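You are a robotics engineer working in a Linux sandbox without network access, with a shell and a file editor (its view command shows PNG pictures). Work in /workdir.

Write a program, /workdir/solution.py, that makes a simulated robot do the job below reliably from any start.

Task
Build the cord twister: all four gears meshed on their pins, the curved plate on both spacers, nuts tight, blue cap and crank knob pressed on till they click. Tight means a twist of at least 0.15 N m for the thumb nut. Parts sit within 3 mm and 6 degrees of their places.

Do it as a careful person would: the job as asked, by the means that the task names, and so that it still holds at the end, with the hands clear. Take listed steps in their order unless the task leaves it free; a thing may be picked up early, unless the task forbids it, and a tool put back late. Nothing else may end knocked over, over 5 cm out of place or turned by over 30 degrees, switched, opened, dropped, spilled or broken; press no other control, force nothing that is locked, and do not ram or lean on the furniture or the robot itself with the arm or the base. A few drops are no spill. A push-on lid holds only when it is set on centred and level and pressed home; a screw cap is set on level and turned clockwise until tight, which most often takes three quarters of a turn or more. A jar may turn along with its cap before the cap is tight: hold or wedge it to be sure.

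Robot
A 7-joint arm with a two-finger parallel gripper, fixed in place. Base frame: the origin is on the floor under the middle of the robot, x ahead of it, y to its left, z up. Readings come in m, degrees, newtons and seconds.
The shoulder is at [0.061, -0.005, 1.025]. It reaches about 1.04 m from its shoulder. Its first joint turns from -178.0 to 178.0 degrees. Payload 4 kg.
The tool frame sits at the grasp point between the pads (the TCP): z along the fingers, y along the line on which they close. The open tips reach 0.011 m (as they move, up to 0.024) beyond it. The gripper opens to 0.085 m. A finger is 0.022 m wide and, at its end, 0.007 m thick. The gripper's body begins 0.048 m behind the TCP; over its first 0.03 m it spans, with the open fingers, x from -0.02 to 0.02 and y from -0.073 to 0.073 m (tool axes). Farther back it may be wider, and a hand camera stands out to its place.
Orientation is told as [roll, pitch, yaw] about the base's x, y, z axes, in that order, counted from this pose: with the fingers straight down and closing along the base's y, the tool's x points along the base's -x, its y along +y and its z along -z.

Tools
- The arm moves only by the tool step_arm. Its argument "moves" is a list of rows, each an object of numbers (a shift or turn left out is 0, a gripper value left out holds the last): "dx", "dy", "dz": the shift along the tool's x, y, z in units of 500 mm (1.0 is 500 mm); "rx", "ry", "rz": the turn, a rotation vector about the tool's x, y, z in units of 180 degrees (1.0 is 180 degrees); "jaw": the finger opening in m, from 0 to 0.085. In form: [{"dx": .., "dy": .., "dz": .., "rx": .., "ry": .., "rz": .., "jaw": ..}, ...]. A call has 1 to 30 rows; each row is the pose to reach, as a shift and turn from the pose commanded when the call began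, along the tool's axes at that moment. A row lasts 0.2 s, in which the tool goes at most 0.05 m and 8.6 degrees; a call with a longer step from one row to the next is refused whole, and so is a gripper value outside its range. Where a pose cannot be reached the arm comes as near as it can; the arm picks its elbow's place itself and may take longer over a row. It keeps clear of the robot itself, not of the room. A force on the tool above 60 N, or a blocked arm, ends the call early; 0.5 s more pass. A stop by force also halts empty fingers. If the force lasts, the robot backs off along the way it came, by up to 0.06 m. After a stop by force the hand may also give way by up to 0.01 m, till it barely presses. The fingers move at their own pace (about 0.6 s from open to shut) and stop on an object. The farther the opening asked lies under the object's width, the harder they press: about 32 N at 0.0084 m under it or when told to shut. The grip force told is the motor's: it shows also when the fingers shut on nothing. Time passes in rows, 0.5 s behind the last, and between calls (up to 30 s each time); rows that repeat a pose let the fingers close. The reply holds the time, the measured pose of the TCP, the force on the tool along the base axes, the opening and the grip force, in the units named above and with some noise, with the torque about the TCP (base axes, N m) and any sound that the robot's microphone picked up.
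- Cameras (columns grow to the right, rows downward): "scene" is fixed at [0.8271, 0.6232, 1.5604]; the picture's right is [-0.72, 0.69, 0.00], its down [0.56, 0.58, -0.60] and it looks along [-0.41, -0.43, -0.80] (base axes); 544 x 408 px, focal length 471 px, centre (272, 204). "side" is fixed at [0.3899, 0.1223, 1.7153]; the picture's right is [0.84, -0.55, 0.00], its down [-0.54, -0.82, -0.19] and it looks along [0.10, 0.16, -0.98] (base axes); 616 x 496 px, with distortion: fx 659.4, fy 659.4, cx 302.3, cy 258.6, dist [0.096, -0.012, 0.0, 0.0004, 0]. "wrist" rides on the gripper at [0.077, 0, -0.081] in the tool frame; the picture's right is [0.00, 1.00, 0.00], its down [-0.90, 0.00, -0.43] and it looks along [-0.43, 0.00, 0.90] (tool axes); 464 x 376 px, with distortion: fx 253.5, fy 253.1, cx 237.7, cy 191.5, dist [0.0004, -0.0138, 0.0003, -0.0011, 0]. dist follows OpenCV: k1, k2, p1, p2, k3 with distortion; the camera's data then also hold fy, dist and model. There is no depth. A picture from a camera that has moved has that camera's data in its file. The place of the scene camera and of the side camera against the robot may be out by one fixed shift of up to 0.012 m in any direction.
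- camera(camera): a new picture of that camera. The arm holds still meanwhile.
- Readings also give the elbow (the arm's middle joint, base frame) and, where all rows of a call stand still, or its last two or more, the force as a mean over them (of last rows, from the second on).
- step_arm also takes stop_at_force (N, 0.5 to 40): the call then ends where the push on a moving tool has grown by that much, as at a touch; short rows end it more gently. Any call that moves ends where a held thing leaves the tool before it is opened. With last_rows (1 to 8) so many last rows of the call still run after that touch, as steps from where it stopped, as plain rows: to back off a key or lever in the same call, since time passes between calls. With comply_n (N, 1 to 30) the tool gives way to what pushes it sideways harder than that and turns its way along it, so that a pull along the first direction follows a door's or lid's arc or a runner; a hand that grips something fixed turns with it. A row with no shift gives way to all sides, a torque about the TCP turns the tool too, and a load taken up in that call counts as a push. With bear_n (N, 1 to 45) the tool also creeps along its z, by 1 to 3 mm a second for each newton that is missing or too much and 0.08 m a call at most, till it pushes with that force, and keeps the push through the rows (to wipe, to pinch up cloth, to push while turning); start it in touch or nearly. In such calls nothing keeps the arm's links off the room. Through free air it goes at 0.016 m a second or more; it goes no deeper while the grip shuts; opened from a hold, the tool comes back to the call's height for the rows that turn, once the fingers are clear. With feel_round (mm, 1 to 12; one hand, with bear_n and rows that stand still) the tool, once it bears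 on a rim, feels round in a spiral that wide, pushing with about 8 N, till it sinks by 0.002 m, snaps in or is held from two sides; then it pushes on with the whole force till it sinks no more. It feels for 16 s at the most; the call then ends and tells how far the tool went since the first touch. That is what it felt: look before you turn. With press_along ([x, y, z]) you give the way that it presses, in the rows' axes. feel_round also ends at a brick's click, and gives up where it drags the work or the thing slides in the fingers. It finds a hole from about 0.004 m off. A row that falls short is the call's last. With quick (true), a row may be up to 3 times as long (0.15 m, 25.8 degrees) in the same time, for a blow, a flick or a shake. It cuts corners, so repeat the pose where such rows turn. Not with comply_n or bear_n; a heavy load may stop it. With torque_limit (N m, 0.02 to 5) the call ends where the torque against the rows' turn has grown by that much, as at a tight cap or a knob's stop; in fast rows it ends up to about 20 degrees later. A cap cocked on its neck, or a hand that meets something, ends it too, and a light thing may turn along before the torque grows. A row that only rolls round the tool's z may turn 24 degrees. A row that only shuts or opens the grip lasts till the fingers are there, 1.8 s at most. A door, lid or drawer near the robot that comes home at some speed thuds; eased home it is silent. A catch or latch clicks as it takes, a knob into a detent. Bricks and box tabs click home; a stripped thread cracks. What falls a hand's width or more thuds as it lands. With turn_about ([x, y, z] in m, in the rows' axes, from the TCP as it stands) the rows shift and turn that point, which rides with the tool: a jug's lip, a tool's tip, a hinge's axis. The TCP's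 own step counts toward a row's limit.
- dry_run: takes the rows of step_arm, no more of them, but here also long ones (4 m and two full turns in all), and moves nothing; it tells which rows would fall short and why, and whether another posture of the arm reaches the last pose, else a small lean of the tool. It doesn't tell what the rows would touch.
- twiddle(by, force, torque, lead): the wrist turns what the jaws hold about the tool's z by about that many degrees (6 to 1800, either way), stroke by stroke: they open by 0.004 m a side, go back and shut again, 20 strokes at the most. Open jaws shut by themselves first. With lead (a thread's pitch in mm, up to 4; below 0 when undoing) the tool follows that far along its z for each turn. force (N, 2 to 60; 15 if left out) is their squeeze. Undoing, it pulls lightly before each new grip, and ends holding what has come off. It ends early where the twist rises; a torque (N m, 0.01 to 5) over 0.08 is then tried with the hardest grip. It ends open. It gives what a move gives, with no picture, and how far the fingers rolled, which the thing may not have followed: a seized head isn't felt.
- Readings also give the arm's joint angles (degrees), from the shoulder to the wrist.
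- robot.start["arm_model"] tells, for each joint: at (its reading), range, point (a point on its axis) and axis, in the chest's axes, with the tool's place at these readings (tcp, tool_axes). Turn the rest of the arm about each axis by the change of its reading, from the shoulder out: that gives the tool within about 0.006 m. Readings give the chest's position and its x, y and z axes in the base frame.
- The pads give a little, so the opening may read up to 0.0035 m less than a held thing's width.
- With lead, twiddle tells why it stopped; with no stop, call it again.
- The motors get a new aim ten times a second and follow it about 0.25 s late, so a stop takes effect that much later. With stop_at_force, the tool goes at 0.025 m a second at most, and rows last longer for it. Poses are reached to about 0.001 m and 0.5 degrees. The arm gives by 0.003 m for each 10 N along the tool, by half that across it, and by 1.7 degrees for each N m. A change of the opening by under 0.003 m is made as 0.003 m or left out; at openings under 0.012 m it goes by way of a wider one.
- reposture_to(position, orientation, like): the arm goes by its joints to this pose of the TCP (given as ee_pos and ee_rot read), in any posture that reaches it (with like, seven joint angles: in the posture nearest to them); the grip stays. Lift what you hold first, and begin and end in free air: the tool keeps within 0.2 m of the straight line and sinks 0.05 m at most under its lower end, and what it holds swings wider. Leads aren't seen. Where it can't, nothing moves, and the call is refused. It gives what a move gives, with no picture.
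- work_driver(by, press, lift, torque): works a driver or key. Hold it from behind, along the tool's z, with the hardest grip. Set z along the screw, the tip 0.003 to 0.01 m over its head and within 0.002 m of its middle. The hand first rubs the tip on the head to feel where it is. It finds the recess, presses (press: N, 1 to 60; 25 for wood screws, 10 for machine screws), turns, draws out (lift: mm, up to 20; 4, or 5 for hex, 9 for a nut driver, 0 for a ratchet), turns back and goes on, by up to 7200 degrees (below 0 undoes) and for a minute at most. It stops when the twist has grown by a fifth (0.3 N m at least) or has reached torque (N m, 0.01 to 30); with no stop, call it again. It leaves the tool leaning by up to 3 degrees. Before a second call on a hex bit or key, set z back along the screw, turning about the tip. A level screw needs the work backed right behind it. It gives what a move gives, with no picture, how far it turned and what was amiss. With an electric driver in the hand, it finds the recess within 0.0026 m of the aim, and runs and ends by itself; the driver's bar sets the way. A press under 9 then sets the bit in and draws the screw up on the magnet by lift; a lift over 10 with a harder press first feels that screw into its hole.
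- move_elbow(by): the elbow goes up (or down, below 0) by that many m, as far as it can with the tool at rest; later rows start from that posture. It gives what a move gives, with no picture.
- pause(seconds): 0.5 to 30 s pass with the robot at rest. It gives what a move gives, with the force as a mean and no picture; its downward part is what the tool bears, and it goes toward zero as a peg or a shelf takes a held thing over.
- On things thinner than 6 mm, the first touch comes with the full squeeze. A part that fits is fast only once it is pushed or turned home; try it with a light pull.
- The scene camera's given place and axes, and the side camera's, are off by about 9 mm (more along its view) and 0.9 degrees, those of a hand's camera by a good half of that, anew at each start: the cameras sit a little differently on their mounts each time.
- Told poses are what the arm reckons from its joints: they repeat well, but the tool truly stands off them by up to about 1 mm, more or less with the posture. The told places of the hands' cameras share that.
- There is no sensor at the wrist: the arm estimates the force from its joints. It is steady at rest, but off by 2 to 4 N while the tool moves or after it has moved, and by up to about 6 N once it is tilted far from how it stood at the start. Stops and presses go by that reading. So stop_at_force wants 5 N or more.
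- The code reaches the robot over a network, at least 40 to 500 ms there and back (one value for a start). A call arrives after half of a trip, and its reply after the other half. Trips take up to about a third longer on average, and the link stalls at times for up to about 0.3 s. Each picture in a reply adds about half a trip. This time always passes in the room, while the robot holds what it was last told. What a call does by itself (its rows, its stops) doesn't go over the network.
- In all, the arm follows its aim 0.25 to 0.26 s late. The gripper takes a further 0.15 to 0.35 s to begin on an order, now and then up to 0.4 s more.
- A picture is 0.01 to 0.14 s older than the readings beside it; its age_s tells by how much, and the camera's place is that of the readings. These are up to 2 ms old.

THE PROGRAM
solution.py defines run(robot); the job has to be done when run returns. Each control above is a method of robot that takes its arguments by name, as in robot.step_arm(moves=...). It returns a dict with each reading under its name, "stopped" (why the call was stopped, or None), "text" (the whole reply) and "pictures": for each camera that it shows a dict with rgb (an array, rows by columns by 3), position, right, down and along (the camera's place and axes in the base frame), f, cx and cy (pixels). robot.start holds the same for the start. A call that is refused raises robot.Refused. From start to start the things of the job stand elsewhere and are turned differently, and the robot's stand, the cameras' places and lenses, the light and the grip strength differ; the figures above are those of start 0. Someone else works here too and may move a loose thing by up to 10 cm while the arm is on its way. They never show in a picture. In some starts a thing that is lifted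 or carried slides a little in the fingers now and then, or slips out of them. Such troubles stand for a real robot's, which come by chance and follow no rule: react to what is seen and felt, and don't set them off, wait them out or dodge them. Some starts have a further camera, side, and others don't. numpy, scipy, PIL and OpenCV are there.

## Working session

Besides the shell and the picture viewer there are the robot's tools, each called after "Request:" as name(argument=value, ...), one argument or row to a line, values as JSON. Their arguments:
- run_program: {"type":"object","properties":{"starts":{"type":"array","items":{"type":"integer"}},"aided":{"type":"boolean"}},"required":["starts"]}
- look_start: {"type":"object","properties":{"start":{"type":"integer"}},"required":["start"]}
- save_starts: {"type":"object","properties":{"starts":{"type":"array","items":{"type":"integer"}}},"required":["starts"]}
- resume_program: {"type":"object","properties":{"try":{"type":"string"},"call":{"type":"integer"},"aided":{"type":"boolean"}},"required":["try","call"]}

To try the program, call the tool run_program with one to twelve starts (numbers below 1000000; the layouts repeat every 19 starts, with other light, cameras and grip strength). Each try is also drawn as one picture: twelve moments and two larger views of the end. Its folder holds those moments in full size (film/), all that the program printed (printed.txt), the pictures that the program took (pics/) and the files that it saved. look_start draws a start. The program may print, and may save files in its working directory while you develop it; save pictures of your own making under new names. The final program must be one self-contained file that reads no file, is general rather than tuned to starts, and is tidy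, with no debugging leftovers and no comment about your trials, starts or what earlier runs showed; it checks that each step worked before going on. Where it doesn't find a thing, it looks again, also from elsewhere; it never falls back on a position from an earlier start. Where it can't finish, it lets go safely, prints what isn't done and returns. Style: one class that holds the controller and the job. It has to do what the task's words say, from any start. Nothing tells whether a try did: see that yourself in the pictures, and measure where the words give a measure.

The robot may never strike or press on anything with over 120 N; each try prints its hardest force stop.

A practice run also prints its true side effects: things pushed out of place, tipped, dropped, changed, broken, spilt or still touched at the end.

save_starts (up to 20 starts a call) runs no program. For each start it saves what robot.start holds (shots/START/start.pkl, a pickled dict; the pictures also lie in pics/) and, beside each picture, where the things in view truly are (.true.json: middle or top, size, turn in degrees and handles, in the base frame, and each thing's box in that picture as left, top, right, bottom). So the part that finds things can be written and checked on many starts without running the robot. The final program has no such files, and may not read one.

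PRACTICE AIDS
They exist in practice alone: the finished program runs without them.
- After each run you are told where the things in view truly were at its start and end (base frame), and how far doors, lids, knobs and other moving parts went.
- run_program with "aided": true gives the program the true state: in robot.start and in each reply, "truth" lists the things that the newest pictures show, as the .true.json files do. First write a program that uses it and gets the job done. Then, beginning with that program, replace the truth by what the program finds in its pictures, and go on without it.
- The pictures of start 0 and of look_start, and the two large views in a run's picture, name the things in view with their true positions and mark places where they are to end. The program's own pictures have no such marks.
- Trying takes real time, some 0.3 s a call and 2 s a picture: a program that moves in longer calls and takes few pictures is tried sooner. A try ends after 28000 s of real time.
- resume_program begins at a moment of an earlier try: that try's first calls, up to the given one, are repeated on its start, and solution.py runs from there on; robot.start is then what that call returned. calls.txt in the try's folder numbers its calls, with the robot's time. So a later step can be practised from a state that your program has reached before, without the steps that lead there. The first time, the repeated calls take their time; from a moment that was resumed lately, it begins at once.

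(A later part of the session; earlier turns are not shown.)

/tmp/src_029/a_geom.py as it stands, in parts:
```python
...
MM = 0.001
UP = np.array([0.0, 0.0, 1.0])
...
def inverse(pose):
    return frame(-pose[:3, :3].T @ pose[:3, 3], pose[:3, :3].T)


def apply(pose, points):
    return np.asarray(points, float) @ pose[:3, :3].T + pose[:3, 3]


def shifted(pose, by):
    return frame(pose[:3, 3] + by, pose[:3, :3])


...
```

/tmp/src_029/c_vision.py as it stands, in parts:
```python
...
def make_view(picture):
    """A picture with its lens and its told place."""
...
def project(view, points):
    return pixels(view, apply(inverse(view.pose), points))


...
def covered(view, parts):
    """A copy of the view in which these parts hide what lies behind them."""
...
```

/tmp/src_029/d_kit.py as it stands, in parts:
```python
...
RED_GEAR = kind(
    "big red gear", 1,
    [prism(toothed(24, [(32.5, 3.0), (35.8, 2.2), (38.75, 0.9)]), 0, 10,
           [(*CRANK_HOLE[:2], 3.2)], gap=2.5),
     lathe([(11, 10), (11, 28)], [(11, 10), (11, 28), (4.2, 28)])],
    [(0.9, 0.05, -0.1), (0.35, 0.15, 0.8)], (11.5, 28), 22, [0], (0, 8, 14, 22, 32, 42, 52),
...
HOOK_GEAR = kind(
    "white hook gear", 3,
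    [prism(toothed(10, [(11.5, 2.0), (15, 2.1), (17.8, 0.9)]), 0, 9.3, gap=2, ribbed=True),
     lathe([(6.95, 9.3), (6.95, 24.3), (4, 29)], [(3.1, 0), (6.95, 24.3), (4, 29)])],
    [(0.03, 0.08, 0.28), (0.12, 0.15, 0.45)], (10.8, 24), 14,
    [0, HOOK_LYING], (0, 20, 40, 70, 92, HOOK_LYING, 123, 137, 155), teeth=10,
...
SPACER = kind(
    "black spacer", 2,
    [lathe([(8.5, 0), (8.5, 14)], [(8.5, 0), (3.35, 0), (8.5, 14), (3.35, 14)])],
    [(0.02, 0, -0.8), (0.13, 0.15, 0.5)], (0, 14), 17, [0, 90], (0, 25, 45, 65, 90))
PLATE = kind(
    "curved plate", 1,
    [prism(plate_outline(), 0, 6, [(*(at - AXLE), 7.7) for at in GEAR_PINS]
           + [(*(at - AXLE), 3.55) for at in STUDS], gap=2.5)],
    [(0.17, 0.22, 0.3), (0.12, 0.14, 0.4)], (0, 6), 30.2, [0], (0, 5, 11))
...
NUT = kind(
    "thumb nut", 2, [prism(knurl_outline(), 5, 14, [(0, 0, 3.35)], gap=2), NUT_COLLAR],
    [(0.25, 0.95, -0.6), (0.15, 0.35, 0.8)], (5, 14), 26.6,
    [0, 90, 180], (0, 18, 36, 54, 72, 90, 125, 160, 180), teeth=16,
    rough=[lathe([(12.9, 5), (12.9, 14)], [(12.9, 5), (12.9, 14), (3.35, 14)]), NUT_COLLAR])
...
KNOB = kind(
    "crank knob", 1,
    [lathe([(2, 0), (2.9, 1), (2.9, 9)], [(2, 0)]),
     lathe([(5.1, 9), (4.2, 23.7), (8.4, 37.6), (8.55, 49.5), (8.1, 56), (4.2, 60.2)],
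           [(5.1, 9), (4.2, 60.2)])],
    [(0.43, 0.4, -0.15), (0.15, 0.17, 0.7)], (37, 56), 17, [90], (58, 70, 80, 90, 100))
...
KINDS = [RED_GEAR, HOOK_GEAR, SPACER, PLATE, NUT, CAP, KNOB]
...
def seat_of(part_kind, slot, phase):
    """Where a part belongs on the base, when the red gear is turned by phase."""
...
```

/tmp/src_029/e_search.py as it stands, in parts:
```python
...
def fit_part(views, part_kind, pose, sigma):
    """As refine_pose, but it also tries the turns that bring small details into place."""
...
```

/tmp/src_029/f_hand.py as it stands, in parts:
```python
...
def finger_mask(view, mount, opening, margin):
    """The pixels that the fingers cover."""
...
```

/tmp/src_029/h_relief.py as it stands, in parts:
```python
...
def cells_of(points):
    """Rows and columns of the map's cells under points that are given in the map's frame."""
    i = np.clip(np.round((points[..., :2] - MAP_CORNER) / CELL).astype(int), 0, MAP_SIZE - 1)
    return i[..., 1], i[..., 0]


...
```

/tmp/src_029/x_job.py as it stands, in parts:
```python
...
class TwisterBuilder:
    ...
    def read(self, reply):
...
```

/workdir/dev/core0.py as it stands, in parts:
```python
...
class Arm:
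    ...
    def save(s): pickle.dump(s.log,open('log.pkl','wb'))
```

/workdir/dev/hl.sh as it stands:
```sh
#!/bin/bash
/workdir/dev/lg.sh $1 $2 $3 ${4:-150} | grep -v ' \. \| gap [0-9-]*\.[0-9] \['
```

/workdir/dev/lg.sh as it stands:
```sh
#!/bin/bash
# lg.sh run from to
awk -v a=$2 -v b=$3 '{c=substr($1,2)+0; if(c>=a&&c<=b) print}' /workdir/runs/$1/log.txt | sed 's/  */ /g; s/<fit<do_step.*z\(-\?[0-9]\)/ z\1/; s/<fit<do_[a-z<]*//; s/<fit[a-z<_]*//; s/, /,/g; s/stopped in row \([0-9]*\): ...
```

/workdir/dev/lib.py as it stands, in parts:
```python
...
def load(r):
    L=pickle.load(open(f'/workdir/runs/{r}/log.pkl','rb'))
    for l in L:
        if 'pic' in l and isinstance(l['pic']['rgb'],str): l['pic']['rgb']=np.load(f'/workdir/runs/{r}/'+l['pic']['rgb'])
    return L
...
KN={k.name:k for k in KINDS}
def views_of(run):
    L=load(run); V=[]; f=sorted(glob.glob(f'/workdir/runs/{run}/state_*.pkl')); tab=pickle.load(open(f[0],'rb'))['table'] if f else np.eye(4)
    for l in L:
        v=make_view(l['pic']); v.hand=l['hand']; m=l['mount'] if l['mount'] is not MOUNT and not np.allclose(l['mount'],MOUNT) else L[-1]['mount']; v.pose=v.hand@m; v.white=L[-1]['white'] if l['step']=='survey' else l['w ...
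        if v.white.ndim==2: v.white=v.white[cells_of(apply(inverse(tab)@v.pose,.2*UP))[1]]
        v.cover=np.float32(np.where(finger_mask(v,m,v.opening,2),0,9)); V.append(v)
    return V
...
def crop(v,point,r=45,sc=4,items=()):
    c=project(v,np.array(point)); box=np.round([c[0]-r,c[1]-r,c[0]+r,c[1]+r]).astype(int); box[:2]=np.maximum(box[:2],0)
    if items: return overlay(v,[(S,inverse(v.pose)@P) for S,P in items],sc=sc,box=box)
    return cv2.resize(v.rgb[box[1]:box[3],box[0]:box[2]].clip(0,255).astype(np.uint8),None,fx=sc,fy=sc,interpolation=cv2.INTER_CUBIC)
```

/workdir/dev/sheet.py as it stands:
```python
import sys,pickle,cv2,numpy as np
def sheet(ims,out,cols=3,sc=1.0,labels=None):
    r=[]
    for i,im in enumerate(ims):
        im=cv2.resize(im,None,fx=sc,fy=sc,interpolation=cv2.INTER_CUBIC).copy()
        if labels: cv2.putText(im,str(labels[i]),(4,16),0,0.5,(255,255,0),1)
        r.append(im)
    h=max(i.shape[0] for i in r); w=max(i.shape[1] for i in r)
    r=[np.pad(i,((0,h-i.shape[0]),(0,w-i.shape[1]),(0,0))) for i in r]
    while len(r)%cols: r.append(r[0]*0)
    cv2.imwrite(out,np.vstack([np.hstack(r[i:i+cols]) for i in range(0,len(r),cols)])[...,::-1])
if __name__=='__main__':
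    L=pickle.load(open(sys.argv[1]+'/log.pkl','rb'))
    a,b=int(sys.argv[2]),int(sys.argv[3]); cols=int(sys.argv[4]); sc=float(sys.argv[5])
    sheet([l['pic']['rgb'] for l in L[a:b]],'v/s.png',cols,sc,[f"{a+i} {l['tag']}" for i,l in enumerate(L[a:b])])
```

```bash
cd /workdir; grep -n "STEP\|TESTDROP" runs/029_start344/log.txt | tail -4; cat runs/029_start344/printed.txt | tail -12; c=$(grep "STEP blue" runs/029_start344/log.txt | awk '{print substr($1,2)}'); dev/hl.sh 029_start344 $c $((c+260)) 170 | grep -v REFUSED | head -70
```

```text
392:c421 t621 TESTDROP thumb nut 6 18
521:c547 t802 ==== STEP thumb nut 1 real 1499
574:c589 t865 ==== STEP blue hub cap 0 real 1589
592:c607 t888 TESTDROP blue hub cap 4 5
curved plate: test drop of the curved plate
thumb nut: test drop of the thumb nut
blue hub cap: test drop of the blue hub cap
blue hub cap: the blue hub cap didn't find its place
blue hub cap: the blue hub cap didn't find its place
blue hub cap: the blue hub cap didn't find its place
blue hub cap: the blue hub cap didn't find its place
blue hub cap: the blue hub cap didn't find its place
blue hub cap: the blue hub cap didn't find its place
blue hub cap: the blue hub cap didn't find its place
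blue hub cap: the blue hub cap didn't find its place
Not done, as the blue hub cap couldn't be fitted. Still to be fitted: blue hub cap, crank knob.
c589 t865 REFIT True [66. 74. 72. 68. 72. 70.] [-1.5 -0.4 -0.3] yaw 0.7 phase -0.3
c589 t865 SEEN p180 thumb nut 0.84 [-0.2 -0.3 5.4] err [ 0.7 0.4 -0.8] tilt 3/0
c589 t865 ==== STEP blue hub cap 0 real 1589
c598 t875 LOCATE p182 blue hub cap 0.86 merit 1.40 err [ 0.4 -0.1 0.1] tilt 0/0
c598 t875 PLAN 0.99 0/109 > 0/91 gap 11.00 fit t0 w19
c606 t887 PICK p184 0.76 moved [ 0.3 -0.1 -0. ] err [ 0.7 -0.2 0.1] tilt 0/0 w 18.9 miss [-0.3 0.4 0.1] [ 0.1 -0.2 -0. ]
c607 t888 TESTDROP blue hub cap 4 5
c608 t890 #### RECOVER 1
c635 t910 REFIT True [69. 75. 68. 67. 68. 63.] [ 0.1 -0.2 0.1] yaw 0.0 phase -0.0
c635 t910 STOCK cap:72/80@535,355 knob:56/79@546,522 knob:28/32@658,665 knob:42/15@479,333 knob:33/23@381,591
c642 t926 REFIT True [69. 75. 76. 70. 68. 66.] [-0.4 -0.1 0. ] yaw -0.1 phase 0.0
c642 t926 SEEN p200 blue hub cap 0.15 [ 0.4 -2. -1.4] err [-20.4 18. 15.1] tilt 10/153
c651 t936 LOCATE p202 blue hub cap 0.79 merit 1.53 err [-0.3 1.1 3.6] tilt 26/153
c651 t936 PLAN 2.42 6/-102 > -19/-62 gap 11.00 fit t0 w19
c657 t946 PICK p204 0.86 moved [ 0.1 -0.3 0. ] err [-0.2 0.9 3.7] tilt 26/153 w 18.9 miss [ 0.4 -0.8 -0.7] [ 0. 0.1 -0. ]
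c660 t949 REFIT True [53. 72.] [-0.3 -0.6 -0. ] yaw 0.3 phase -1.0
c662 t951 HOLD p206 0.60 slid 0.58 far 0.47 [-0. 0. 0.3] [-0.5 1. 0.3] err [ 1.7 -0.2 3.5] tilt 1/178
c662 t951 REFIT True [53. 73.] [0.4 0.5 0.1] yaw -0.0 phase 0.2
c668 t961 HOLD p207 0.62 slid 0.64 SLID far 1.21 [-0.4 0.7 0.3] [-2.1 3. 0.8] err [ 0.5 -0.8 2.7] tilt 4/176
c668 t961 REFIT True [56. 69.] [-0.1 0.1 0.3] yaw -0.0 phase -0.1
c674 t972 HOLD p208 0.58 slid 0.56 far 0.46 [-0.3 0.1 -0. ] [-0.6 -0.7 0.5] err [ 0.6 -0.2 3.3] tilt 1/179
c674 t972 REFIT True [56. 63.] [-0.1 -0.3 0. ] yaw -0.0 phase 0.0
c679 t983 #### RECOVER 2
c683 t988 HOLD p209 0.83 slid 0.81 far 1.27 [-1.1 0. -0.2] [-0.9 0.4 0.7] err [-0.1 0.1 2.5] tilt 1/178
c714 t1010 REFIT True [68. 64. 67. 69. 69. 65.] [ 0.1 0.3 -0.2] yaw -0.4 phase 0.5
c714 t1010 STOCK cap:78/81@552,221 knob:64/69@546,522 knob:44/24@488,330
c720 t1029 REFIT True [63. 72. 72. 70. 69. 64.] [-0.2 -0.2 -0.1] yaw 0.1 phase -0.2
c720 t1029 SEEN p225 blue hub cap 0.14 [ 0.7 -1.7 -1.6] err [-37.7 153.9 50. ] tilt 7/180
c729 t1041 LOCATE p227 blue hub cap 0.88 merit 1.60 err [0.2 0.1 3. ] tilt 0/180
c729 t1041 PLAN 0.90 0/1 > 0/-8 gap 11.00 fit t0 w19
c736 t1051 PICK p229 0.82 moved [-0.4 -0.1 -0. ] err [-0.2 -0. 3. ] tilt 0/180 w 18.9 miss [-0.1 -0.3 0.2] [-0.1 0.2 0. ]
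c739 t1054 REFIT True [65. 60.] [ 0.1 0.1 -0.2] yaw 0.2 phase -0.2
c741 t1055 HOLD p231 0.74 slid 0.71 far 0.36 [-0.1 0.2 0.1] [ 0.2 -0.8 0. ] err [-0.3 -0.3 2. ] tilt 1/180
c741 t1055 REFIT True [65. 65.] [ 0.2 -0.3 -0.2] yaw -0.1 phase 0.2
c747 t1066 HOLD p232 0.79 slid 0.75 far 0.19 [-0. 0. 0.] [ 0.2 -0.6 0. ] err [ 0.5 -0.3 2.7] tilt 1/180
c747 t1066 REFIT True [68. 65.] [0.2 0. 0. ] yaw 0.1 phase -0.1
c753 t1076 HOLD p233 0.80 slid 0.76 far 0.16 [-0.1 -0. 0.1] [-0. -0.3 -0. ] err [-0.3 -0.4 2. ] tilt 0/179
c753 t1076 REFIT True [65. 63.] [ 0.1 -0.1 -0. ] yaw -0.0 phase 0.1
c758 t1087 #### RECOVER 3
c762 t1092 HOLD p234 0.84 slid 0.79 far 0.15 [-0.1 0. -0. ] [-0. -0.4 -0. ] err [-0.5 -0.1 2.3] tilt 0/179
c797 t1117 REFIT True [72. 67. 72. 63. 64. 66.] [-0.4 0.6 -0.2] yaw -0.1 phase -0.3
c797 t1117 STOCK cap:75/81@552,220 knob:56/79@547,522 knob:37/20@383,591 cap:16/39@370,552
c803 t1138 REFIT True [65. 74. 70. 70. 67. 64.] [-0.2 0.2 0.3] yaw -0.1 phase 0.2
c803 t1138 SEEN p252 blue hub cap 0.13 [-0.7 -2.3 0.9] err [-39. 153. 52.2] tilt 8/180
c812 t1150 LOCATE p254 blue hub cap 0.85 merit 1.56 err [ 0.2 -0.4 3.5] tilt 0/180
c812 t1150 PLAN 0.91 0/-8 > 0/-48 gap 11.00 fit t0 w19
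c820 t1160 PICK p256 0.77 moved [ 0. -0.1 -0. ] err [ 0.2 -0.5 3.5] tilt 0/180 w 18.9 miss [ 0.3 -0.1 0. ] [0.1 0. 0. ]
c823 t1163 REFIT True [61. 62.] [-0.1 -0.4 0.1] yaw 0.1 phase -0.2
c825 t1164 HOLD p258 0.75 slid 0.72 far 0.59 [-0.3 0.2 0.1] [-0.7 -1.2 -0. ] err [ 0. -0. 3.] tilt 1/179
c825 t1164 REFIT True [57. 68.] [0.2 0.1 0. ] yaw 0.0 phase -0.4
c831 t1174 HOLD p259 0.82 slid 0.77 far 0.11 [0. 0. 0.1] [-0.2 -0. -0. ] err [-0.3 -0.1 2.4] tilt 1/178
c831 t1174 REFIT True [59. 66.] [-0.1 0.1 0. ] yaw -0.0 phase 0.1
c837 t1186 HOLD p260 0.83 slid 0.79 far 0.12 [-0.1 -0. 0.1] [-0. -0.1 0. ] err [-0.1 0.2 2.9] tilt 1/178
c837 t1186 REFIT True [59. 66.] [0.2 0. 0.2] yaw -0.1 phase 0.1
c842 t1197 #### RECOVER 4
c846 t1202 HOLD p261 0.89 slid 0.85 far 0.18 [-0.1 0.1 0. ] [ 0.1 0. -0. ] err [-0. -0.1 2.3] tilt 0/179
```

```bash
cd /workdir; cat runs/029_start342/printed.txt | tail -12; c=$(grep "TESTDROP" runs/029_start342/log.txt | tail -1| awk '{print substr($1,2)}'); dev/hl.sh 029_start342 $c $((c+420)) 170 | grep -v REFUSED | head -90
```

```text
white hook gear: test drop of the white hook gear
white hook gear: the white hook gear couldn't be set upright
white hook gear: the white hook gear couldn't be set upright
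white hook gear: the white hook gear couldn't be set upright
white hook gear: the white hook gear couldn't be set upright
white hook gear: the white hook gear couldn't be set upright
white hook gear: the white hook gear couldn't be set upright
white hook gear: the white hook gear isn't where it was
white hook gear: the white hook gear couldn't be set upright
Not done, as the white hook gear couldn't be fitted. Still to be fitted: white hook gear, white hook gear, black spacer, black spacer, curved plate, thumb nut, thumb nut, blue hub cap, crank knob.
c123 t197 TESTDROP white hook gear 6 10
c124 t201 #### RECOVER 1
c151 t223 REFIT True [69. 68. 63. 71. 70. 69.] [ 0.2 -0.1 0. ] yaw -0.1 phase 0.3
c151 t223 STOCK acer:71/100@415,482 acer:72/93@660,399 late:67/95@664,276 nut:68/85@560,204 cap:63/86@295,455 nut:67/78@352,383 gear:60/83@478,265 gear:62/79@556,396 knob
c157 t260 REFIT True [64. 63. 65. 69. 75. 72.] [0. 0.2 0. ] yaw 0.2 phase -0.2
c157 t260 SEEN p56 white hook gear 0.29 [0.2 0.7 7.2] err [-13.8 -3.8 22.5] tilt 2/115 yaw -5.6
c166 t270 LOCATE p58 white hook gear 0.78 merit 1.44 err [-0.4 -0.1 1.4] tilt 27/27 yaw -2.8
c166 t270 PLAN 1.06 16/12 > -10/-15 gap 11.00 stage t0 w14
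c174 t286 PICK p60 0.76 moved [ 0.3 -0. -0. ] err [-0. -0.1 1.3] tilt 27/27 yaw -2.7 w 13.7 miss [-0.3 -0.3 -0.7] [ 0.2 -0.3 -0.2]
c178 t290 HOLD p61 0.61 slid 0.58 far 0.52 [-0.1 -0. 0.1] [ 0.4 -0.2 -1.3] err [0.9 0.6 1.4] tilt 1/1 yaw 0.5
c190 t303 LOCATE p63 white hook gear 0.80 merit 2.00 err [0.3 0.7 1.7] tilt 0/0 yaw 0.0
c190 t303 PLAN 0.83 0/-24 > 0/-24 gap 11.00 stage t0 w14
c198 t317 PICK p65 0.76 moved [ 0.1 0.1 -0.1] err [0.4 0.8 1.6] tilt 0/0 yaw -0.1 w 13.3 miss [-0.1 -0.5 0.2] [ 0.2 -0.2 -0.2]
c202 t320 HOLD p66 0.65 slid 0.60 far 0.95 [0.4 0.1 0.2] [ 0.5 -0.7 -0.5] err [0.3 0. 0.8] tilt 1/0 yaw 0.5
c214 t334 LOCATE p68 white hook gear 0.80 merit 2.00 err [0.2 0.6 1.7] tilt 0/0 yaw -0.1
c214 t334 PLAN 0.83 0/31 > 0/31 gap 11.00 stage t0 w14
c222 t349 PICK p70 0.79 moved [-0.1 -0.1 -0. ] err [0.1 0.5 1.7] tilt 0/0 yaw -0.1 w 13.7 miss [-0.1 0.4 0.4] [-0. -0.3 -0. ]
c226 t352 HOLD p71 0.68 slid 0.64 far 0.75 [ 0.2 -0. 0.2] [ 0.4 -0.7 -0.5] err [0.3 1.5 1.8] tilt 1/0 yaw 0.3
c238 t365 LOCATE p73 white hook gear 0.78 merit 2.00 err [0.1 0.5 0.6] tilt 0/0 yaw 0.5
c238 t365 PLAN 0.83 0/-40 > 0/-40 gap 11.00 stage t0 w14
c246 t381 PICK p75 0.80 moved [-0.3 -0.2 -0. ] err [-0.3 0.3 0.6] tilt 0/0 yaw 0.6 w 13.3 miss [ 0.9 -0. -0.1] [ 0.1 -0.1 -0. ]
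c250 t385 HOLD p76 0.60 slid 0.56 far 0.27 [0.1 0.2 0.1] [-0.2 -0.1 -0.1] err [-0.4 0. 0.3] tilt 0/0 yaw 0.4
c262 t398 LOCATE p78 white hook gear 0.79 merit 2.00 err [-0.3 1. 0.5] tilt 0/0 yaw 0.1
c262 t398 PLAN 0.83 0/-1 > 0/-1 gap 11.00 stage t0 w14
c270 t413 PICK p80 0.77 moved [-0.2 -0.1 0. ] err [-0.5 0.8 0.5] tilt 0/0 yaw -0.1 w 13.3 miss [0.3 0. 0.1] [ 0.1 -0.2 -0.2]
c274 t416 HOLD p81 0.56 slid 0.51 far 0.41 [-0.3 0.1 -0. ] [ 0.2 -0.4 -0.1] err [-0.2 -0.1 0.7] tilt 0/1 yaw 0.1
c286 t429 LOCATE p83 white hook gear 0.75 merit 2.00 err [0.2 0.6 1. ] tilt 0/0 yaw 0.5
c286 t429 PLAN 0.83 0/52 > 0/52 gap 11.00 stage t0 w14
c294 t444 PICK p85 0.76 moved [ 0. 0.2 -0. ] err [0.3 0.8 1. ] tilt 0/0 yaw 0.5 w 13.7 miss [0.3 0.4 0.5] [-0.2 0.4 0.1]
c298 t447 HOLD p86 0.71 slid 0.65 far 0.59 [-0.2 0. 0. ] [ 0.3 -1.1 -0.6] err [-0.1 0.5 0.9] tilt 1/1 yaw 1.0
c302 t453 #### RECOVER 2
c330 t479 REFIT True [64. 62. 59. 80. 69. 73.] [-0.2 -0. -0.1] yaw -0.0 phase 0.1
c330 t479 STOCK acer:74/95@415,482 late:71/93@664,276 cap:70/88@295,455 nut:71/83@560,203 nut:70/84@352,383 acer:70/82@660,400 gear:69/80@350,491 gear:63/81@556,396 knob:
c337 t517 REFIT True [62. 63. 66. 77. 78. 68.] [ 0.1 -0.1 0.1] yaw 0.0 phase -0.1
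c337 t517 SEEN p102 white hook gear 0.31 [0.3 0.8 6. ] err [-13.4 -3.8 21.3] tilt 2/115 yaw -6.1
c346 t531 LOCATE p104 white hook gear 0.79 merit 1.50 err [-0.3 0.1 1.1] tilt 0/0 yaw 0.6
c346 t531 PLAN 0.83 0/-10 > 0/-10 gap 11.00 stage t0 w14
c354 t545 PICK p106 0.78 moved [ 0.2 0.1 -0. ] err [-0.1 0.2 1.1] tilt 0/0 yaw 0.4 w 13.7 miss [ 0.3 -0.2 0.3] [-0.3 0. -0.1]
c358 t548 HOLD p107 0.55 slid 0.51 far 0.51 [0.1 0.1 0.1] [ 0.4 -0.3 -0.3] err [0.5 0.9 0.9] tilt 1/1 yaw 0.8
c370 t561 LOCATE p109 white hook gear 0.77 merit 2.00 err [-0. -0.1 0.9] tilt 0/0 yaw 0.4
c370 t561 PLAN 0.83 0/-1 > 0/-1 gap 11.00 stage t0 w14
c378 t575 PICK p111 0.79 moved [-0.1 -0.1 -0. ] err [-0.2 -0.2 0.9] tilt 0/0 yaw 0.3 w 13.3 miss [-0.1 -0.4 0.8] [0.1 0.1 0.1]
c382 t578 HOLD p112 0.60 slid 0.55 far 0.56 [0.1 0. 0.1] [ 0. -0.7 -0.3] err [0.5 0.2 1.5] tilt 1/0 yaw 0.9
c394 t591 LOCATE p114 white hook gear 0.79 merit 2.00 err [-0.3 0.1 0.7] tilt 0/0 yaw 0.1
c394 t591 PLAN 0.83 0/2 > 0/2 gap 11.00 stage t0 w14
c402 t606 PICK p116 0.78 moved [ 0. -0.2 -0. ] err [-0.3 -0.1 0.7] tilt 0/0 yaw -0.0 w 13.3 miss [ 0.3 -0.3 0.4] [-0.1 0.2 -0.3]
c406 t609 HOLD p117 0.58 slid 0.53 far 0.28 [ 0.1 -0. 0.1] [ 0.2 0.1 -0.3] err [-0.3 -0.4 0.8] tilt 0/1 yaw 0.1
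c418 t621 LOCATE p119 white hook gear 0.80 merit 2.00 err [-0. -0.1 1.1] tilt 0/0 yaw -0.2
c418 t621 PLAN 0.83 0/0 > 0/0 gap 11.00 stage t0 w14
c426 t636 PICK p121 0.77 moved [ 0.3 0.2 -0. ] err [0.2 0.1 1.1] tilt 0/0 yaw -0.5 w 13.3 miss [ 0.2 0. -0. ] [-0.2 -0.2 -0.1]
c430 t639 HOLD p122 0.60 slid 0.55 far 0.45 [-0.3 0.1 -0. ] [-0.4 -0.3 -0.2] err [0.6 0.5 0.3] tilt 0/0 yaw -0.1
c442 t652 LOCATE p124 white hook gear 0.81 merit 2.00 err [0.5 0.3 0.9] tilt 0/0 yaw 0.4
c442 t652 PLAN 0.83 0/-1 > 0/-1 gap 11.00 stage t0 w14
c450 t666 PICK p126 0.77 moved [ 0.1 -0.2 -0. ] err [0.6 0.1 0.9] tilt 0/0 yaw 0.2 w 13.3 miss [-0.1 0. 0.3] [ 0.2 -0.1 0.1]
c454 t670 HOLD p127 0.59 slid 0.55 far 0.44 [-0. 0.1 0.1] [-0.4 -0.6 -0.1] err [0.2 0.9 0.3] tilt 1/0 yaw 0.6
c466 t682 LOCATE p129 white hook gear 0.79 merit 2.00 err [-0.2 0.5 1. ] tilt 0/0 yaw -0.0
c466 t682 PLAN 0.83 0/99 > 0/99 gap 11.00 stage t0 w14
c474 t698 PICK p131 0.73 moved [ 0.1 -0.2 -0. ] err [-0.1 0.4 1. ] tilt 0/0 yaw 0.1 w 13.7 miss [-0.2 -0.2 -0.1] [ 0.2 -0. 0. ]
c478 t702 HOLD p132 0.74 slid 0.69 far 0.47 [0.3 0.1 0.1] [-0.1 -0.2 0. ] err [0.3 0.3 0.5] tilt 0/0 yaw 0.0
c482 t708 #### RECOVER 3
c514 t737 REFIT True [68. 71. 59. 70. 64. 72.] [-0. -0.2 -0. ] yaw -0.1 phase 0.1
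c514 t737 STOCK acer:68/100@415,482 acer:73/93@660,400 late:66/98@664,276 nut:65/84@560,203 nut:69/79@352,382 cap:61/84@295,455 gear:63/75@351,491 gear:61/77@556,396 knob
c521 t775 REFIT True [62. 65. 65. 78. 75. 68.] [-0. 0.3 -0.2] yaw 0.1 phase -0.0
c521 t775 SEEN p150 white hook gear 0.33 [0.3 0.9 7.7] err [-14.3 -3.8 22.8] tilt 2/115 yaw -7.3
c530 t788 LOCATE p152 white hook gear 0.82 merit 1.39 err [-0.4 0.5 1.2] tilt 0/0 yaw 0.1
c530 t788 PLAN 0.83 0/8 > 0/8 gap 11.00 stage t0 w14
c538 t802 PICK p154 0.78 moved [ 0.1 0.1 -0. ] err [-0.4 0.6 1.2] tilt 0/0 yaw -0.0 w 13.7 miss [0.3 0.3 0.5] [ 0.1 -0.1 -0.2]
c542 t806 HOLD p155 0.63 slid 0.59 far 0.58 [ 0. -0.1 0.1] [ 0.8 -0.4 -0.7] err [0.4 0.8 0.5] tilt 1/1 yaw 0.5
```

```bash
cd /workdir; export OMP_NUM_THREADS=1; cat > dev/p5.py <<'EOF'
exec(open('/workdir/dev/lib.py').read())
from PIL import Image
rows=[]
for a in sys.argv[1:]:
    run,key,r,idx=a.split(':'); V=views_of(run); ims=[]
    for i in map(int,idx.split(',')):
        v=V[i]; T=[t for t in v.l['truth'] or [] if key in t['name'] and 'centre' in t]
        c=apply(v.pose,[0,0,.18]) if key!='base' else v.l['base'][:3,3]
        p=min(T,key=lambda t:np.linalg.norm(project(v,np.array(t['centre']))-project(v,c)))['centre'] if T and key!='base' else c
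        ims.append(cv2.resize(crop(v,p,int(r),4),(280,280)))
    rows.append(np.hstack(ims+[np.zeros((280,280,3),np.uint8)]*(5-len(ims)))); del V
Image.fromarray(np.vstack(rows)).save('/workdir/v/a.png')
EOF
python3 dev/p5.py 029_start344:cap:28:182,202,226,227,229 029_start342:base:90:55,56,57,100,102; grep STOCK runs/029_start342/log.txt | sed -n 2,4p
```

```text
c151 t223 STOCK acer:71/100@415,482 acer:72/93@660,399 late:67/95@664,276  nut:68/85@560,204  cap:63/86@295,455  nut:67/78@352,383 gear:60/83@478,265 gear:62/79@556,396 knob:49/89@501,553 acer:43/45@562,432  nut:30/51@381,558 acer:33/46@565,289  nut:21/48@541,188 knob:25/43@640,574 gear:38/20@441,677 late:16/40@793,342
c330 t479 STOCK acer:74/95@415,482 late:71/93@664,276  cap:70/88@295,455  nut:71/83@560,203  nut:70/84@352,383 acer:70/82@660,400 gear:69/80@350,491 gear:63/81@556,396 knob:52/88@501,553  nut:35/44@381,559 acer:35/43@568,441 acer:40/32@620,364 acer:31/37@564,287 gear:39/26@902,243 gear:32/30@791,367  nut:22/38@592,157
c514 t737 STOCK acer:68/100@415,482 acer:73/93@660,400 late:66/98@664,276  nut:65/84@560,203  nut:69/79@352,382  cap:61/84@295,455 gear:63/75@351,491 gear:61/77@556,396 knob:48/87@501,552  nut:35/51@381,558 acer:48/36@554,299 acer:35/41@562,432  nut:27/38@283,468 acer:34/28@622,348 gear:37/24@403,687 late:18/43@800,345 acer:31/28@484,473
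```

View /workdir/v/a.png

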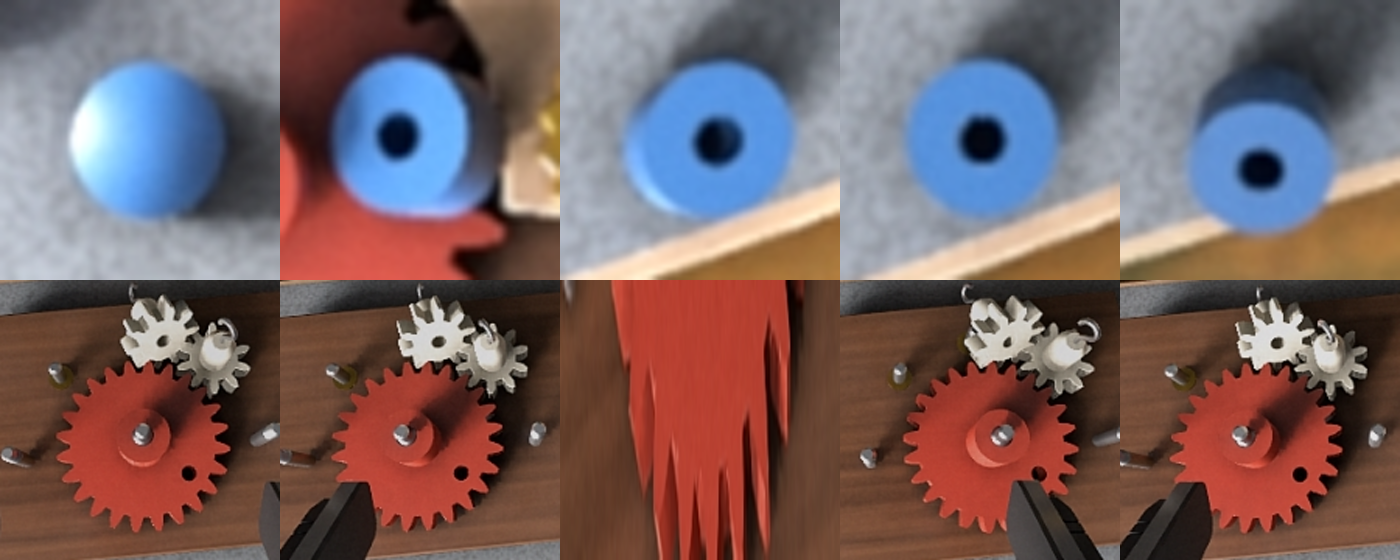

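```bash
cd /workdir; cat src/g_board.py; sed -n 1,200p src/c_vision.py; grep -n "def covered" -A28 src/f_hand.py; grep -n "def fit_part" -A22 src/e_search.py; grep -n "def resting" -A10 src/*.py | head -30
```

```text
# ---------------------------------------------------------------- finding the board

def box_mean(image, size, cell):
    return cv2.blur(image, tuple(2 * int(round(s / cell / 2)) + 1 for s in size))


def spot_board(view, shoulder):
    """Where a picture shows a grey board with a brown base on it: its pose and a score."""
    cell = 8 * MM
    span = np.arange(-1.15, 1.15, cell)
    grid = np.stack(np.meshgrid(span, span, [0.0]), -1)[:, :, 0]
    within_reach = np.abs(np.linalg.norm(grid, axis=2) - 0.6) < 0.3
    ring = BOARD_SIZE + 50 * MM
    share = BOARD_SIZE.prod() / ring.prod()
    soft = cv2.GaussianBlur(view.rgb, (0, 0), 1.0)
    redness, yellowness, lightness = np.moveaxis(tints(soft, 140.0), -1, 0)
    grey = (np.abs(redness + 0.02) < 0.13) & (np.abs(yellowness + 0.03) < 0.16) & (lightness > -0.8)
    brown = (redness > 0.08) & (yellowness > -0.03) & (yellowness < redness + 0.1)
    clues = np.dstack([grey, brown]).astype(np.float32)
    best = (None, 0.0)
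    for drop in np.arange(0.12, 0.43, 0.05):
        middle = shoulder - drop * UP
        plan = sample(clues, project(view, middle + grid), cv2.BORDER_CONSTANT)
        for yaw in range(0, 180, 4):
            spots = grid @ turn([0, 0, yaw]).T
            grey, brown = np.moveaxis(sample(plan, (spots[..., :2] - span[0]) / cell), -1, 0)
            on = box_mean(grey, BOARD_SIZE, cell)
            round_it = (box_mean(grey, ring, cell) - share * on) / (1 - share)
            score = (on - round_it + 0.3 * box_mean(brown - grey, (0.1, 0.1), cell)) * within_reach
            at = np.unravel_index(score.argmax(), score.shape)
            if score[at] > best[1]:
                outward = yaw + 180 * (spots[at] @ direction(yaw + 90) < 0)
                best = frame(middle + spots[at] - BOARD_HEIGHT * UP) @ spin(outward), score[at]
    return best

# ---------------------------------------------------------------- pictures

def make_view(picture):
    """A picture with its lens and its told place."""
    axes = np.c_[picture["right"], picture["down"], picture["along"]]
    told = frame(picture["position"], Rotation.from_matrix(axes).as_matrix())
    return Record(rgb=np.asarray(picture["rgb"], np.float32), told=told, pose=told, cover=None,
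                  focal=np.array([picture["f"], picture.get("fy", picture["f"])]),
                  centre=np.array([picture["cx"], picture["cy"]]) - 0.5,
                  lens=np.array(picture.get("dist", np.zeros(5)), float))


def pixels(view, local):
    """Pixels of points that are given in the camera's frame."""
    depth = np.maximum(local[..., 2], 0.005)
    x, y = np.clip(local[..., 0] / depth, -1.6, 1.6), np.clip(local[..., 1] / depth, -1.6, 1.6)
    k1, k2, p1, p2, k3 = view.lens
    r2 = x * x + y * y
    gain = 1 + r2 * (k1 + r2 * (k2 + r2 * k3))
    u = x * gain + 2 * p1 * x * y + p2 * (r2 + 2 * x * x)
    v = y * gain + p1 * (r2 + 2 * y * y) + 2 * p2 * x * y
    return np.stack([u, v], -1) * view.focal + view.centre


def project(view, points):
    return pixels(view, apply(inverse(view.pose), points))


def sample(image, uv, border=cv2.BORDER_REPLICATE):
    """The image at the pixels uv (rows x columns x 2)."""
    return cv2.remap(image, uv.astype(np.float32), None, cv2.INTER_LINEAR, borderMode=border)


def in_sight(view, uv, depth=1.0):
    """Which pixels lie in the picture with nothing known to be nearer than depth."""
    size = np.array(view.rgb.shape[1::-1])
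    seen = ((uv > 2) & (uv < size - 3)).all(-1)
    if view.cover is not None:
        i = np.clip(np.round(uv).astype(int), 0, size - 1)
        seen &= view.cover[i[..., 1], i[..., 0]] > depth
    return seen


def disc(radius):
    return cv2.getStructuringElement(cv2.MORPH_ELLIPSE, (2 * int(radius) + 1,) * 2)


def covered(view, parts):
    """A copy of the view in which these parts hide what lies behind them."""
    depth = np.full(view.cover.shape, 9, np.float32)
    for part in parts:
        local = apply(inverse(view.pose) @ part.pose, part.kind.skin)
        uv = np.round(pixels(view, local)).astype(int)
        inner = ((uv >= 0) & (uv < depth.shape[::-1])).all(1)
        np.minimum.at(depth, (uv[inner, 1], uv[inner, 0]), local[inner, 2] + 3 * MM)
    return Record(**{**vars(view), "cover": np.minimum(view.cover, cv2.erode(depth, disc(3)))})


def trace(view, local, edges):
    """Pixels and unit normals of edge points; local is the shape's pose seen from the camera."""
    points = apply(local, edges[:, :3])
    uv = pixels(view, points)
    along = pixels(view, points + 0.1 * MM * edges[:, 3:] @ local[:3, :3].T) - uv
    return uv, unit(along) @ [[0, 1], [-1, 0]]


def seek_edges(view, uv, normal, reach):
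    """Offset along each normal of the best edge within reach, and that edge's contrast."""
    offsets = np.arange(-np.ceil(reach) - 1.5, np.ceil(reach) + 1.6, 0.5)
    spots = uv[:, None] + offsets[:, None] * normal[:, None]
    side = (normal @ [[0, 0.7], [-0.7, 0]])[:, None]
    colour = (sample(view.rgb, spots + side) + sample(view.rgb, spots - side)) / 2
    change = np.linalg.norm(colour[:, 4:] - colour[:, :-4], axis=2)
    offsets, mid = offsets[3:-3], change[:, 1:-1]
    contrast = mid / (colour.mean((1, 2))[:, None] + 40)
    peak = (mid >= change[:, :-2]) & (mid >= change[:, 2:])
    merit = peak * np.sqrt(contrast) * np.exp(-0.5 * (offsets / (0.7 * reach)) ** 2)
    rows, best = np.arange(len(uv)), merit.argmax(1)
    left, top, right = (change[rows, best + k] for k in range(3))
    fine = np.clip(0.25 * (right - left) / np.maximum(2 * top - left - right, 1e-6), -0.25, 0.25)
    return offsets[best] + fine, contrast[rows, best] * peak[rows, best]


def fit_edges(layout, values, sigma, reaches=(5, 3.5, 2.5, 2, 1.5, 1.5), prior=None):
    """Adjusts the values until the shapes' edges lie on the pictures' edges.

    layout(values) lists (view, solids, pose of the solids seen from the camera).  sigma holds
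    the values near the prior.  Returns the values and, for each entry, the share of edge
    points that found an edge.
    """
    values, sigma = np.array(values, float), np.asarray(sigma, float)
    prior = values.copy() if prior is None else np.asarray(prior, float)
    for reach in reaches:
        entries = layout(values)
        moved = [layout(values + 0.02 * row) for row in np.eye(len(values))]
        normal_matrix, gradient = np.diag(1 / sigma ** 2), (prior - values) / sigma ** 2
        shares = []
        for k, (view, solids, local) in enumerate(entries):
            edges = visible_edges(solids, inverse(local)[:3, 3])
            uv, normal = trace(view, local, edges)
            seen = in_sight(view, uv, apply(local, edges[:, :3])[:, 2])
            if seen.sum() < 8:
                shares.append(np.nan)
                continue
            edges, uv, normal = edges[seen], uv[seen], normal[seen]
            offset, contrast = seek_edges(view, uv, normal, reach)
            slope = np.zeros((len(uv), len(values)))
            for j, other in enumerate(moved):
                if not np.array_equal(other[k][2], local):
                    step = pixels(view, apply(other[k][2], edges[:, :3])) - uv
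                    slope[:, j] = (step * normal).sum(1) / 0.02
            trust = contrast ** 2 / (contrast ** 2 + 0.13 ** 2)
            weight = trust / (1 + (offset / (0.4 * reach)) ** 2)
            normal_matrix += slope.T @ (slope * weight[:, None])
            gradient += slope.T @ (weight * offset)
            shares.append(np.mean(trust * np.exp(-0.5 * (offset / 0.7) ** 2)))
        values += 1.3 * np.linalg.solve(normal_matrix, gradient)
    return values, np.array(shares)

122:def fit_part(views, part_kind, pose, sigma):
123-    """As refine_pose, but it also tries the turns that bring small details into place."""
124-    if part_kind is NUT:
125-        pose, _ = refine_pose(views, NUT, pose, sigma, (3.5, 2.5, 2), NUT.rough)
126-        return max((refine_pose(views, NUT, pose @ spin(a), sigma, (2, 1.5, 1.5))
127-                    for a in (0, 7.5, 15)), key=lambda fit: fit[1])
128-    pose, score = refine_pose(views, part_kind, pose, sigma)
129-    if part_kind is RED_GEAR:
130-        pose = max((pose @ spin(a) for a in range(0, 360, 15)),
131-                   key=lambda turned: crank_hole_shade(views, turned))
132-    return pose, score
133-
134-
135-def crank_hole_shade(views, gear):
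136-    """How much darker than its rim the place is where this pose has the red gear's crank hole."""
137-    shades = []
138-    for view in views:
139-        rings = [circle(r * MM, CRANK_HOLE[2] * MM, CRANK_HOLE[:2] * MM)[:, :3] for r in (1.5, 5.5)]
140-        inner, outer = (project(view, apply(gear, ring)) for ring in rings)
141-        if in_sight(view, outer).all():
142-            hole, rim = (sample(view.rgb, uv[None])[0, :, 0] + 10 for uv in (inner, outer))
143-            shades.append(np.log(np.percentile(rim, 30) / hole.mean()))
144-    return np.mean(shades or [0])
src/e_search.py:49:def resting(part_kind, spot, rotation):
src/e_search.py-50-    """The pose of a part that is turned so, with its middle over a spot on level ground."""
src/e_search.py-51-    lowest = (part_kind.skin @ rotation[2]).min()
src/e_search.py-52-    return frame(spot - rotation @ part_kind.middle * [1, 1, 0] - lowest * UP, rotation)
src/e_search.py-53-
src/e_search.py-54-
src/e_search.py-55-def search_poses(views, part_kind, poses, spread):
src/e_search.py-56-    """Each pose, shifted by up to spread to where it best explains the pictures, after its
src/e_search.py-57-    score; the best come first."""
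src/e_search.py-58-    steps = [np.linspace(-s, s, 2 * int(round(s / (1.2 * MM))) + 1) for s in spread]
src/e_search.py-59-    middle = np.mean([apply(pose, part_kind.middle) for pose in poses], 0)
--
src/j_plan.py:239:def resting_targets(part, tilt, spots, room, roll=0):
src/j_plan.py-240-    """Poses in which to set a part down at this tilt, rolled about its axis, with their costs."""
src/j_plan.py-241-    axis = part.pose[:3, 2]
src/j_plan.py-242-    level = swing(axis, turn(tilt * direction(heading(axis) + 90)) @ UP) @ part.pose[:3, :3]
src/j_plan.py-243-    level = level @ turn([0, 0, roll])
src/j_plan.py-244-    turned = [resting(part.kind, np.zeros(3), turn([0, 0, a]) @ level) for a in range(0, 360, 20)]
src/j_plan.py-245-    targets = np.array([shifted(pose, spot) for spot, _ in spots for pose in turned])
src/j_plan.py-246-    costs = np.repeat([cost for _, cost in spots], len(turned))
src/j_plan.py-247-    if 90 <= tilt < 180:
src/j_plan.py-248-        costs += np.min([hand_cost(righting_grasps(part.kind, targets, lean),
src/j_plan.py-249-                                   finger_points(part.kind.width + 11 * MM), room)
```

```bash
cd /workdir; export OMP_NUM_THREADS=1; cat > dev/g9.py <<'EOF'
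exec(open('/workdir/dev/lib.py').read())
import re
def some_views(run,idx):
    L=pickle.load(open(f'/workdir/runs/{run}/log.pkl','rb')); V=[]
    for i in idx:
        l=L[i]
        if isinstance(l['pic']['rgb'],str): l['pic']['rgb']=np.load(f'/workdir/runs/{run}/'+l['pic']['rgb'])
        v=make_view(l['pic']); v.hand=l['hand']; v.pose=v.hand@l['mount']; v.opening=l['w']; v.l=l
        v.cover=np.float32(np.where(finger_mask(v,l['mount'],v.opening,2),0,9)); V.append(v)
    return V
def scores(V,want):
    l=V[-1].l; base,ph=l['base'],l['phase']
    P={(n,s):Record(kind=KN[n],pose=base@seat_of(KN[n],s,ph)) for n,s in l['fitted']}
    out=[]
    for n,s in want:
        W=[covered(v,[p for k,p in P.items() if k!=(n,s)]) for v in V]
        pose=base@seat_of(KN[n],s,ph)
        sc=max(fit_part(W,KN[n],shifted(pose,h*MM*UP),(1,1,2,4,4,10))[1] for h in ((0,5) if n==NUT.name else (0,)))
        out.append('%s%02d'%(' ' if (n,s) in P else '!',sc*100))
    return ' '.join(out)
if __name__=='__main__':
  for run in sys.argv[1:]:
    run=run.split('/')[-1]
    S=[(int(m[1]),m[2]) for m in re.finditer(r'SEEN p(\d+) (\D+) ',open(f'/workdir/runs/{run}/log.txt').read())]
    last={n:i for i,n in S}; H=[(HOOK_GEAR.name,s) for s in range(3)]+[(SPACER.name,s) for s in range(2)]
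    line=run[-3:]
    for n,want in ((RED_GEAR.name,H),(SPACER.name,H),(PLATE.name,H),(KNOB.name,[(k.name,s) for k in KINDS for s in range(k.count)])):
        if n in last: line+=' |'+scores(some_views(run,range(last[n]-2,last[n]+1)),want)
    print(line,flush=True)
EOF
(python3 dev/g9.py runs/029_* > /tmp/g9a.txt 2>&1 &) ; python3 dev/g9.py runs/026_* ; sleep 5; cat /tmp/g9a.txt
```

```text
Traceback (most recent call last):
  File "/workdir/dev/g9.py", line 28, in <module>
    if n in last: line+=' |'+scores(some_views(run,range(last[n]-2,last[n]+1)),want)
                             ~~~~~~^^^^^^^^^^^^^^^^^^^^^^^^^^^^^^^^^^^^^^^^^^^^^^^^^
  File "/workdir/dev/g9.py", line 18, in scores
    sc=max(fit_part(W,KN[n],shifted(pose,h*MM*UP),(1,1,2,4,4,10))[1] for h in ((0,5) if n==NUT.name else (0,)))
  File "/workdir/dev/g9.py", line 18, in <genexpr>
    sc=max(fit_part(W,KN[n],shifted(pose,h*MM*UP),(1,1,2,4,4,10))[1] for h in ((0,5) if n==NUT.name else (0,)))
           ~~~~~~~~^^^^^^^^^^^^^^^^^^^^^^^^^^^^^^^^^^^^^^^^^^^^^^
  File "/workdir/src/e_search.py", line 128, in fit_part
    pose, score = refine_pose(views, part_kind, pose, sigma)
                  ~~~~~~~~~~~^^^^^^^^^^^^^^^^^^^^^^^^^^^^^^^
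  File "/workdir/src/e_search.py", line 113, in refine_pose
    colour.append(likeness(sample(view.rgb, uv[None]), view.white, part_kind).mean())
                                                       ^^^^^^^^^^
AttributeError: 'types.SimpleNamespace' object has no attribute 'white'Traceback (most recent call last):
  File "/workdir/dev/g9.py", line 28, in <module>
    if n in last: line+=' |'+scores(some_views(run,range(last[n]-2,last[n]+1)),want)
                             ~~~~~~^^^^^^^^^^^^^^^^^^^^^^^^^^^^^^^^^^^^^^^^^^^^^^^^^
  File "/workdir/dev/g9.py", line 18, in scores
    sc=max(fit_part(W,KN[n],shifted(pose,h*MM*UP),(1,1,2,4,4,10))[1] for h in ((0,5) if n==NUT.name else (0,)))
  File "/workdir/dev/g9.py", line 18, in <genexpr>
    sc=max(fit_part(W,KN[n],shifted(pose,h*MM*UP),(1,1,2,4,4,10))[1] for h in ((0,5) if n==NUT.name else (0,)))
           ~~~~~~~~^^^^^^^^^^^^^^^^^^^^^^^^^^^^^^^^^^^^^^^^^^^^^^
  File "/workdir/src/e_search.py", line 128, in fit_part
    pose, score = refine_pose(views, part_kind, pose, sigma)
                  ~~~~~~~~~~~^^^^^^^^^^^^^^^^^^^^^^^^^^^^^^^
  File "/workdir/src/e_search.py", line 113, in refine_pose
    colour.append(likeness(sample(view.rgb, uv[None]), view.white, part_kind).mean())
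                                                       ^^^^^^^^^^
AttributeError: 'types.SimpleNamespace' object has no attribute 'white'
```

```bash
cd /workdir; export OMP_NUM_THREADS=1; sed -n 92,120p src/e_search.py; python3 - <<'EOF'
s=open('/workdir/dev/g9.py').read()
s=s.replace("; V=[]\n","; V=[]; tab=pickle.load(open(f'/workdir/runs/{run}/state_0.pkl','rb'))['table']\n",1).replace("v.l=l\n","v.l=l; v.white=l['white'][cells_of(apply(inverse(tab)@v.pose,.2*UP))[1]]\n",1)
open('/workdir/dev/g9.py','w').write(s)
EOF
(python3 dev/g9.py runs/029_* > /tmp/g9a.txt 2>&1 &) ; python3 dev/g9.py runs/026_* ; sleep 5; cat /tmp/g9a.txt
```

```text
                pivot=None):
    """Fits a part's pose to the edges.  Returns it with a score between 0 and about 1.
    sigma tells how far it may shift and turn in the pivot's frame."""
    pivot = frame(apply(pose, part_kind.middle)) if pivot is None else pivot
    solids = solids or part_kind.solids

    def posed(values):
        return nudged(pivot, values) @ inverse(pivot) @ pose

    def layout(values):
        return [(view, solids, inverse(view.pose) @ posed(values)) for view in views]

    values, shares = fit_edges(layout, np.zeros(6), sigma, reaches)
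    if np.isnan(shares).all():
        return pose, 0.0
    colour = []
    for view, _, local in layout(values):
        core = apply(local, part_kind.core)
        uv = pixels(view, core)
        uv = uv[in_sight(view, uv, core[:, 2])]
        if len(uv):
            colour.append(likeness(sample(view.rgb, uv[None]), view.white, part_kind).mean())
    return posed(values), np.nanmean(shares) + 0.3 * (np.mean(colour or [0]) - 0.5)


def farthest(part_kind, a, b):
    """The longest way that a point of a part goes from one pose to another."""
    return np.linalg.norm(apply(b - a, part_kind.skin), axis=1).max()

230 |!02 !06 !04 !10 !05 | 76  81  68  58  72 | 68  69  56  59  54 | 69  70  69  54  60  61  79  75  79  93  65
241 |!03 !01 !03 !03 !10 | 69  73  75  72  70 | 59  68  68  00  00 | 59  59  69  61  00  47  71  70  65  89  68
304 |!01 !06 !04 !11 !09 | 71  75  65  70  77 | 66  64  51  39  52 | 75  70  70  51  76  81  79  82  84  91  64
318 |!05 !08 !07 !11 !06
320 |!03 !06 !04 !17 !12 | 77  79  71  63  77 | 71  71  61  76  64 | 72  69  70  62  86  58  84  84  79  94  63
321 |!05 !04 !06 !07 !08 | 73  66  74  67  76 | 63  66  64  00  54 | 54  66  67  63  00  75  65  77  77  84  66
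322 |!06 !09 !06 !15 !09 | 83  77  72  74  78 | 56  57  50  73  60 | 69  66  63  52  66  73  78  86  84  95  63
324 |!05 !10 !03 !13 !12 | 82  86  79  69  83 | 74  81  72  71  61 | 78  78  75  68  90  58  87  84  83  99  73
337 |!11 !12 !05 !17 !07 | 77  82  71  56  75 | 62  66  58  69  41 | 65  53  36  36  70  44  85  76  81  91  72
339 |!04 !08 !01 !21 !10 | 68  73  65  61  78 | 60  55  43  76  05 | 72  63  56  42  81  67  73  82  85  96  64
356 |!04 !10 !03 !14 !10 | 71  73  67  69  78 | 68  78  62  66  67 | 76  68  73  57  86  68  82  81  80  88  57
375 |!09 !14 !07 !15 !12 | 68  71  64  68  86 | 55  61  50  91  71 | 79  60  56  52  98  76  78  84  88  95  64
340 |!07 !09 !05 !05 !15
341 |!02 !09 !05 !11 !07 | 87  85  77  74  82 | 61  70  57  74  69 | 78  72  74  57  89  80  84  87  87  97  66
342 |!05 !09 !05 !15 !10
343 |!08 !07 !06 !13 !07 | 70  69  61  56  69 | 62  60  48  41  54 | 62  62  61  50  65  56  74  74  80  86  55
344 |!03 !07 !04 !11 !09 | 78  81  65  66  78 | 68  75  59  70  45
345 |!00 !09 !04 !09 !05 | 80  83  69  60  74 | 46  43  42  04  05 | 65  76  73  60  68  69  58  78  81  93  73
346 |!06 !12 !04 !13 !07 | 65  63  58  57  68 | 65  66  51  61  58 | 62  68  66  56  60  64  75  78  84  87  60
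347 |!03 !08 !05 !11 !06 | 84  82  71  75  79 | 20  28  60  82  61 | 82  18  15  67  91  68  91  84  86  94  70
348 |!04 !07 !01 !11 !09
349 |!01 !07 !04 !06 !11 | 74  70  77  62  72 | 65  66  67  58  42 | 59  65  67  54  35  64  67  81  78  86  70
350 |!05 !12 !06 !11 !08 | 77  82  68  67  81 | 72  69  58  68  62 | 79  70  72  58  93  88  85  90  87  89 !04
351 |!05 !12 !06 !19 !06 | 82  74  66  65  70 | 69  74  61  59  62 | 69  72  69  55  70  65  81  74  78  80  56
```

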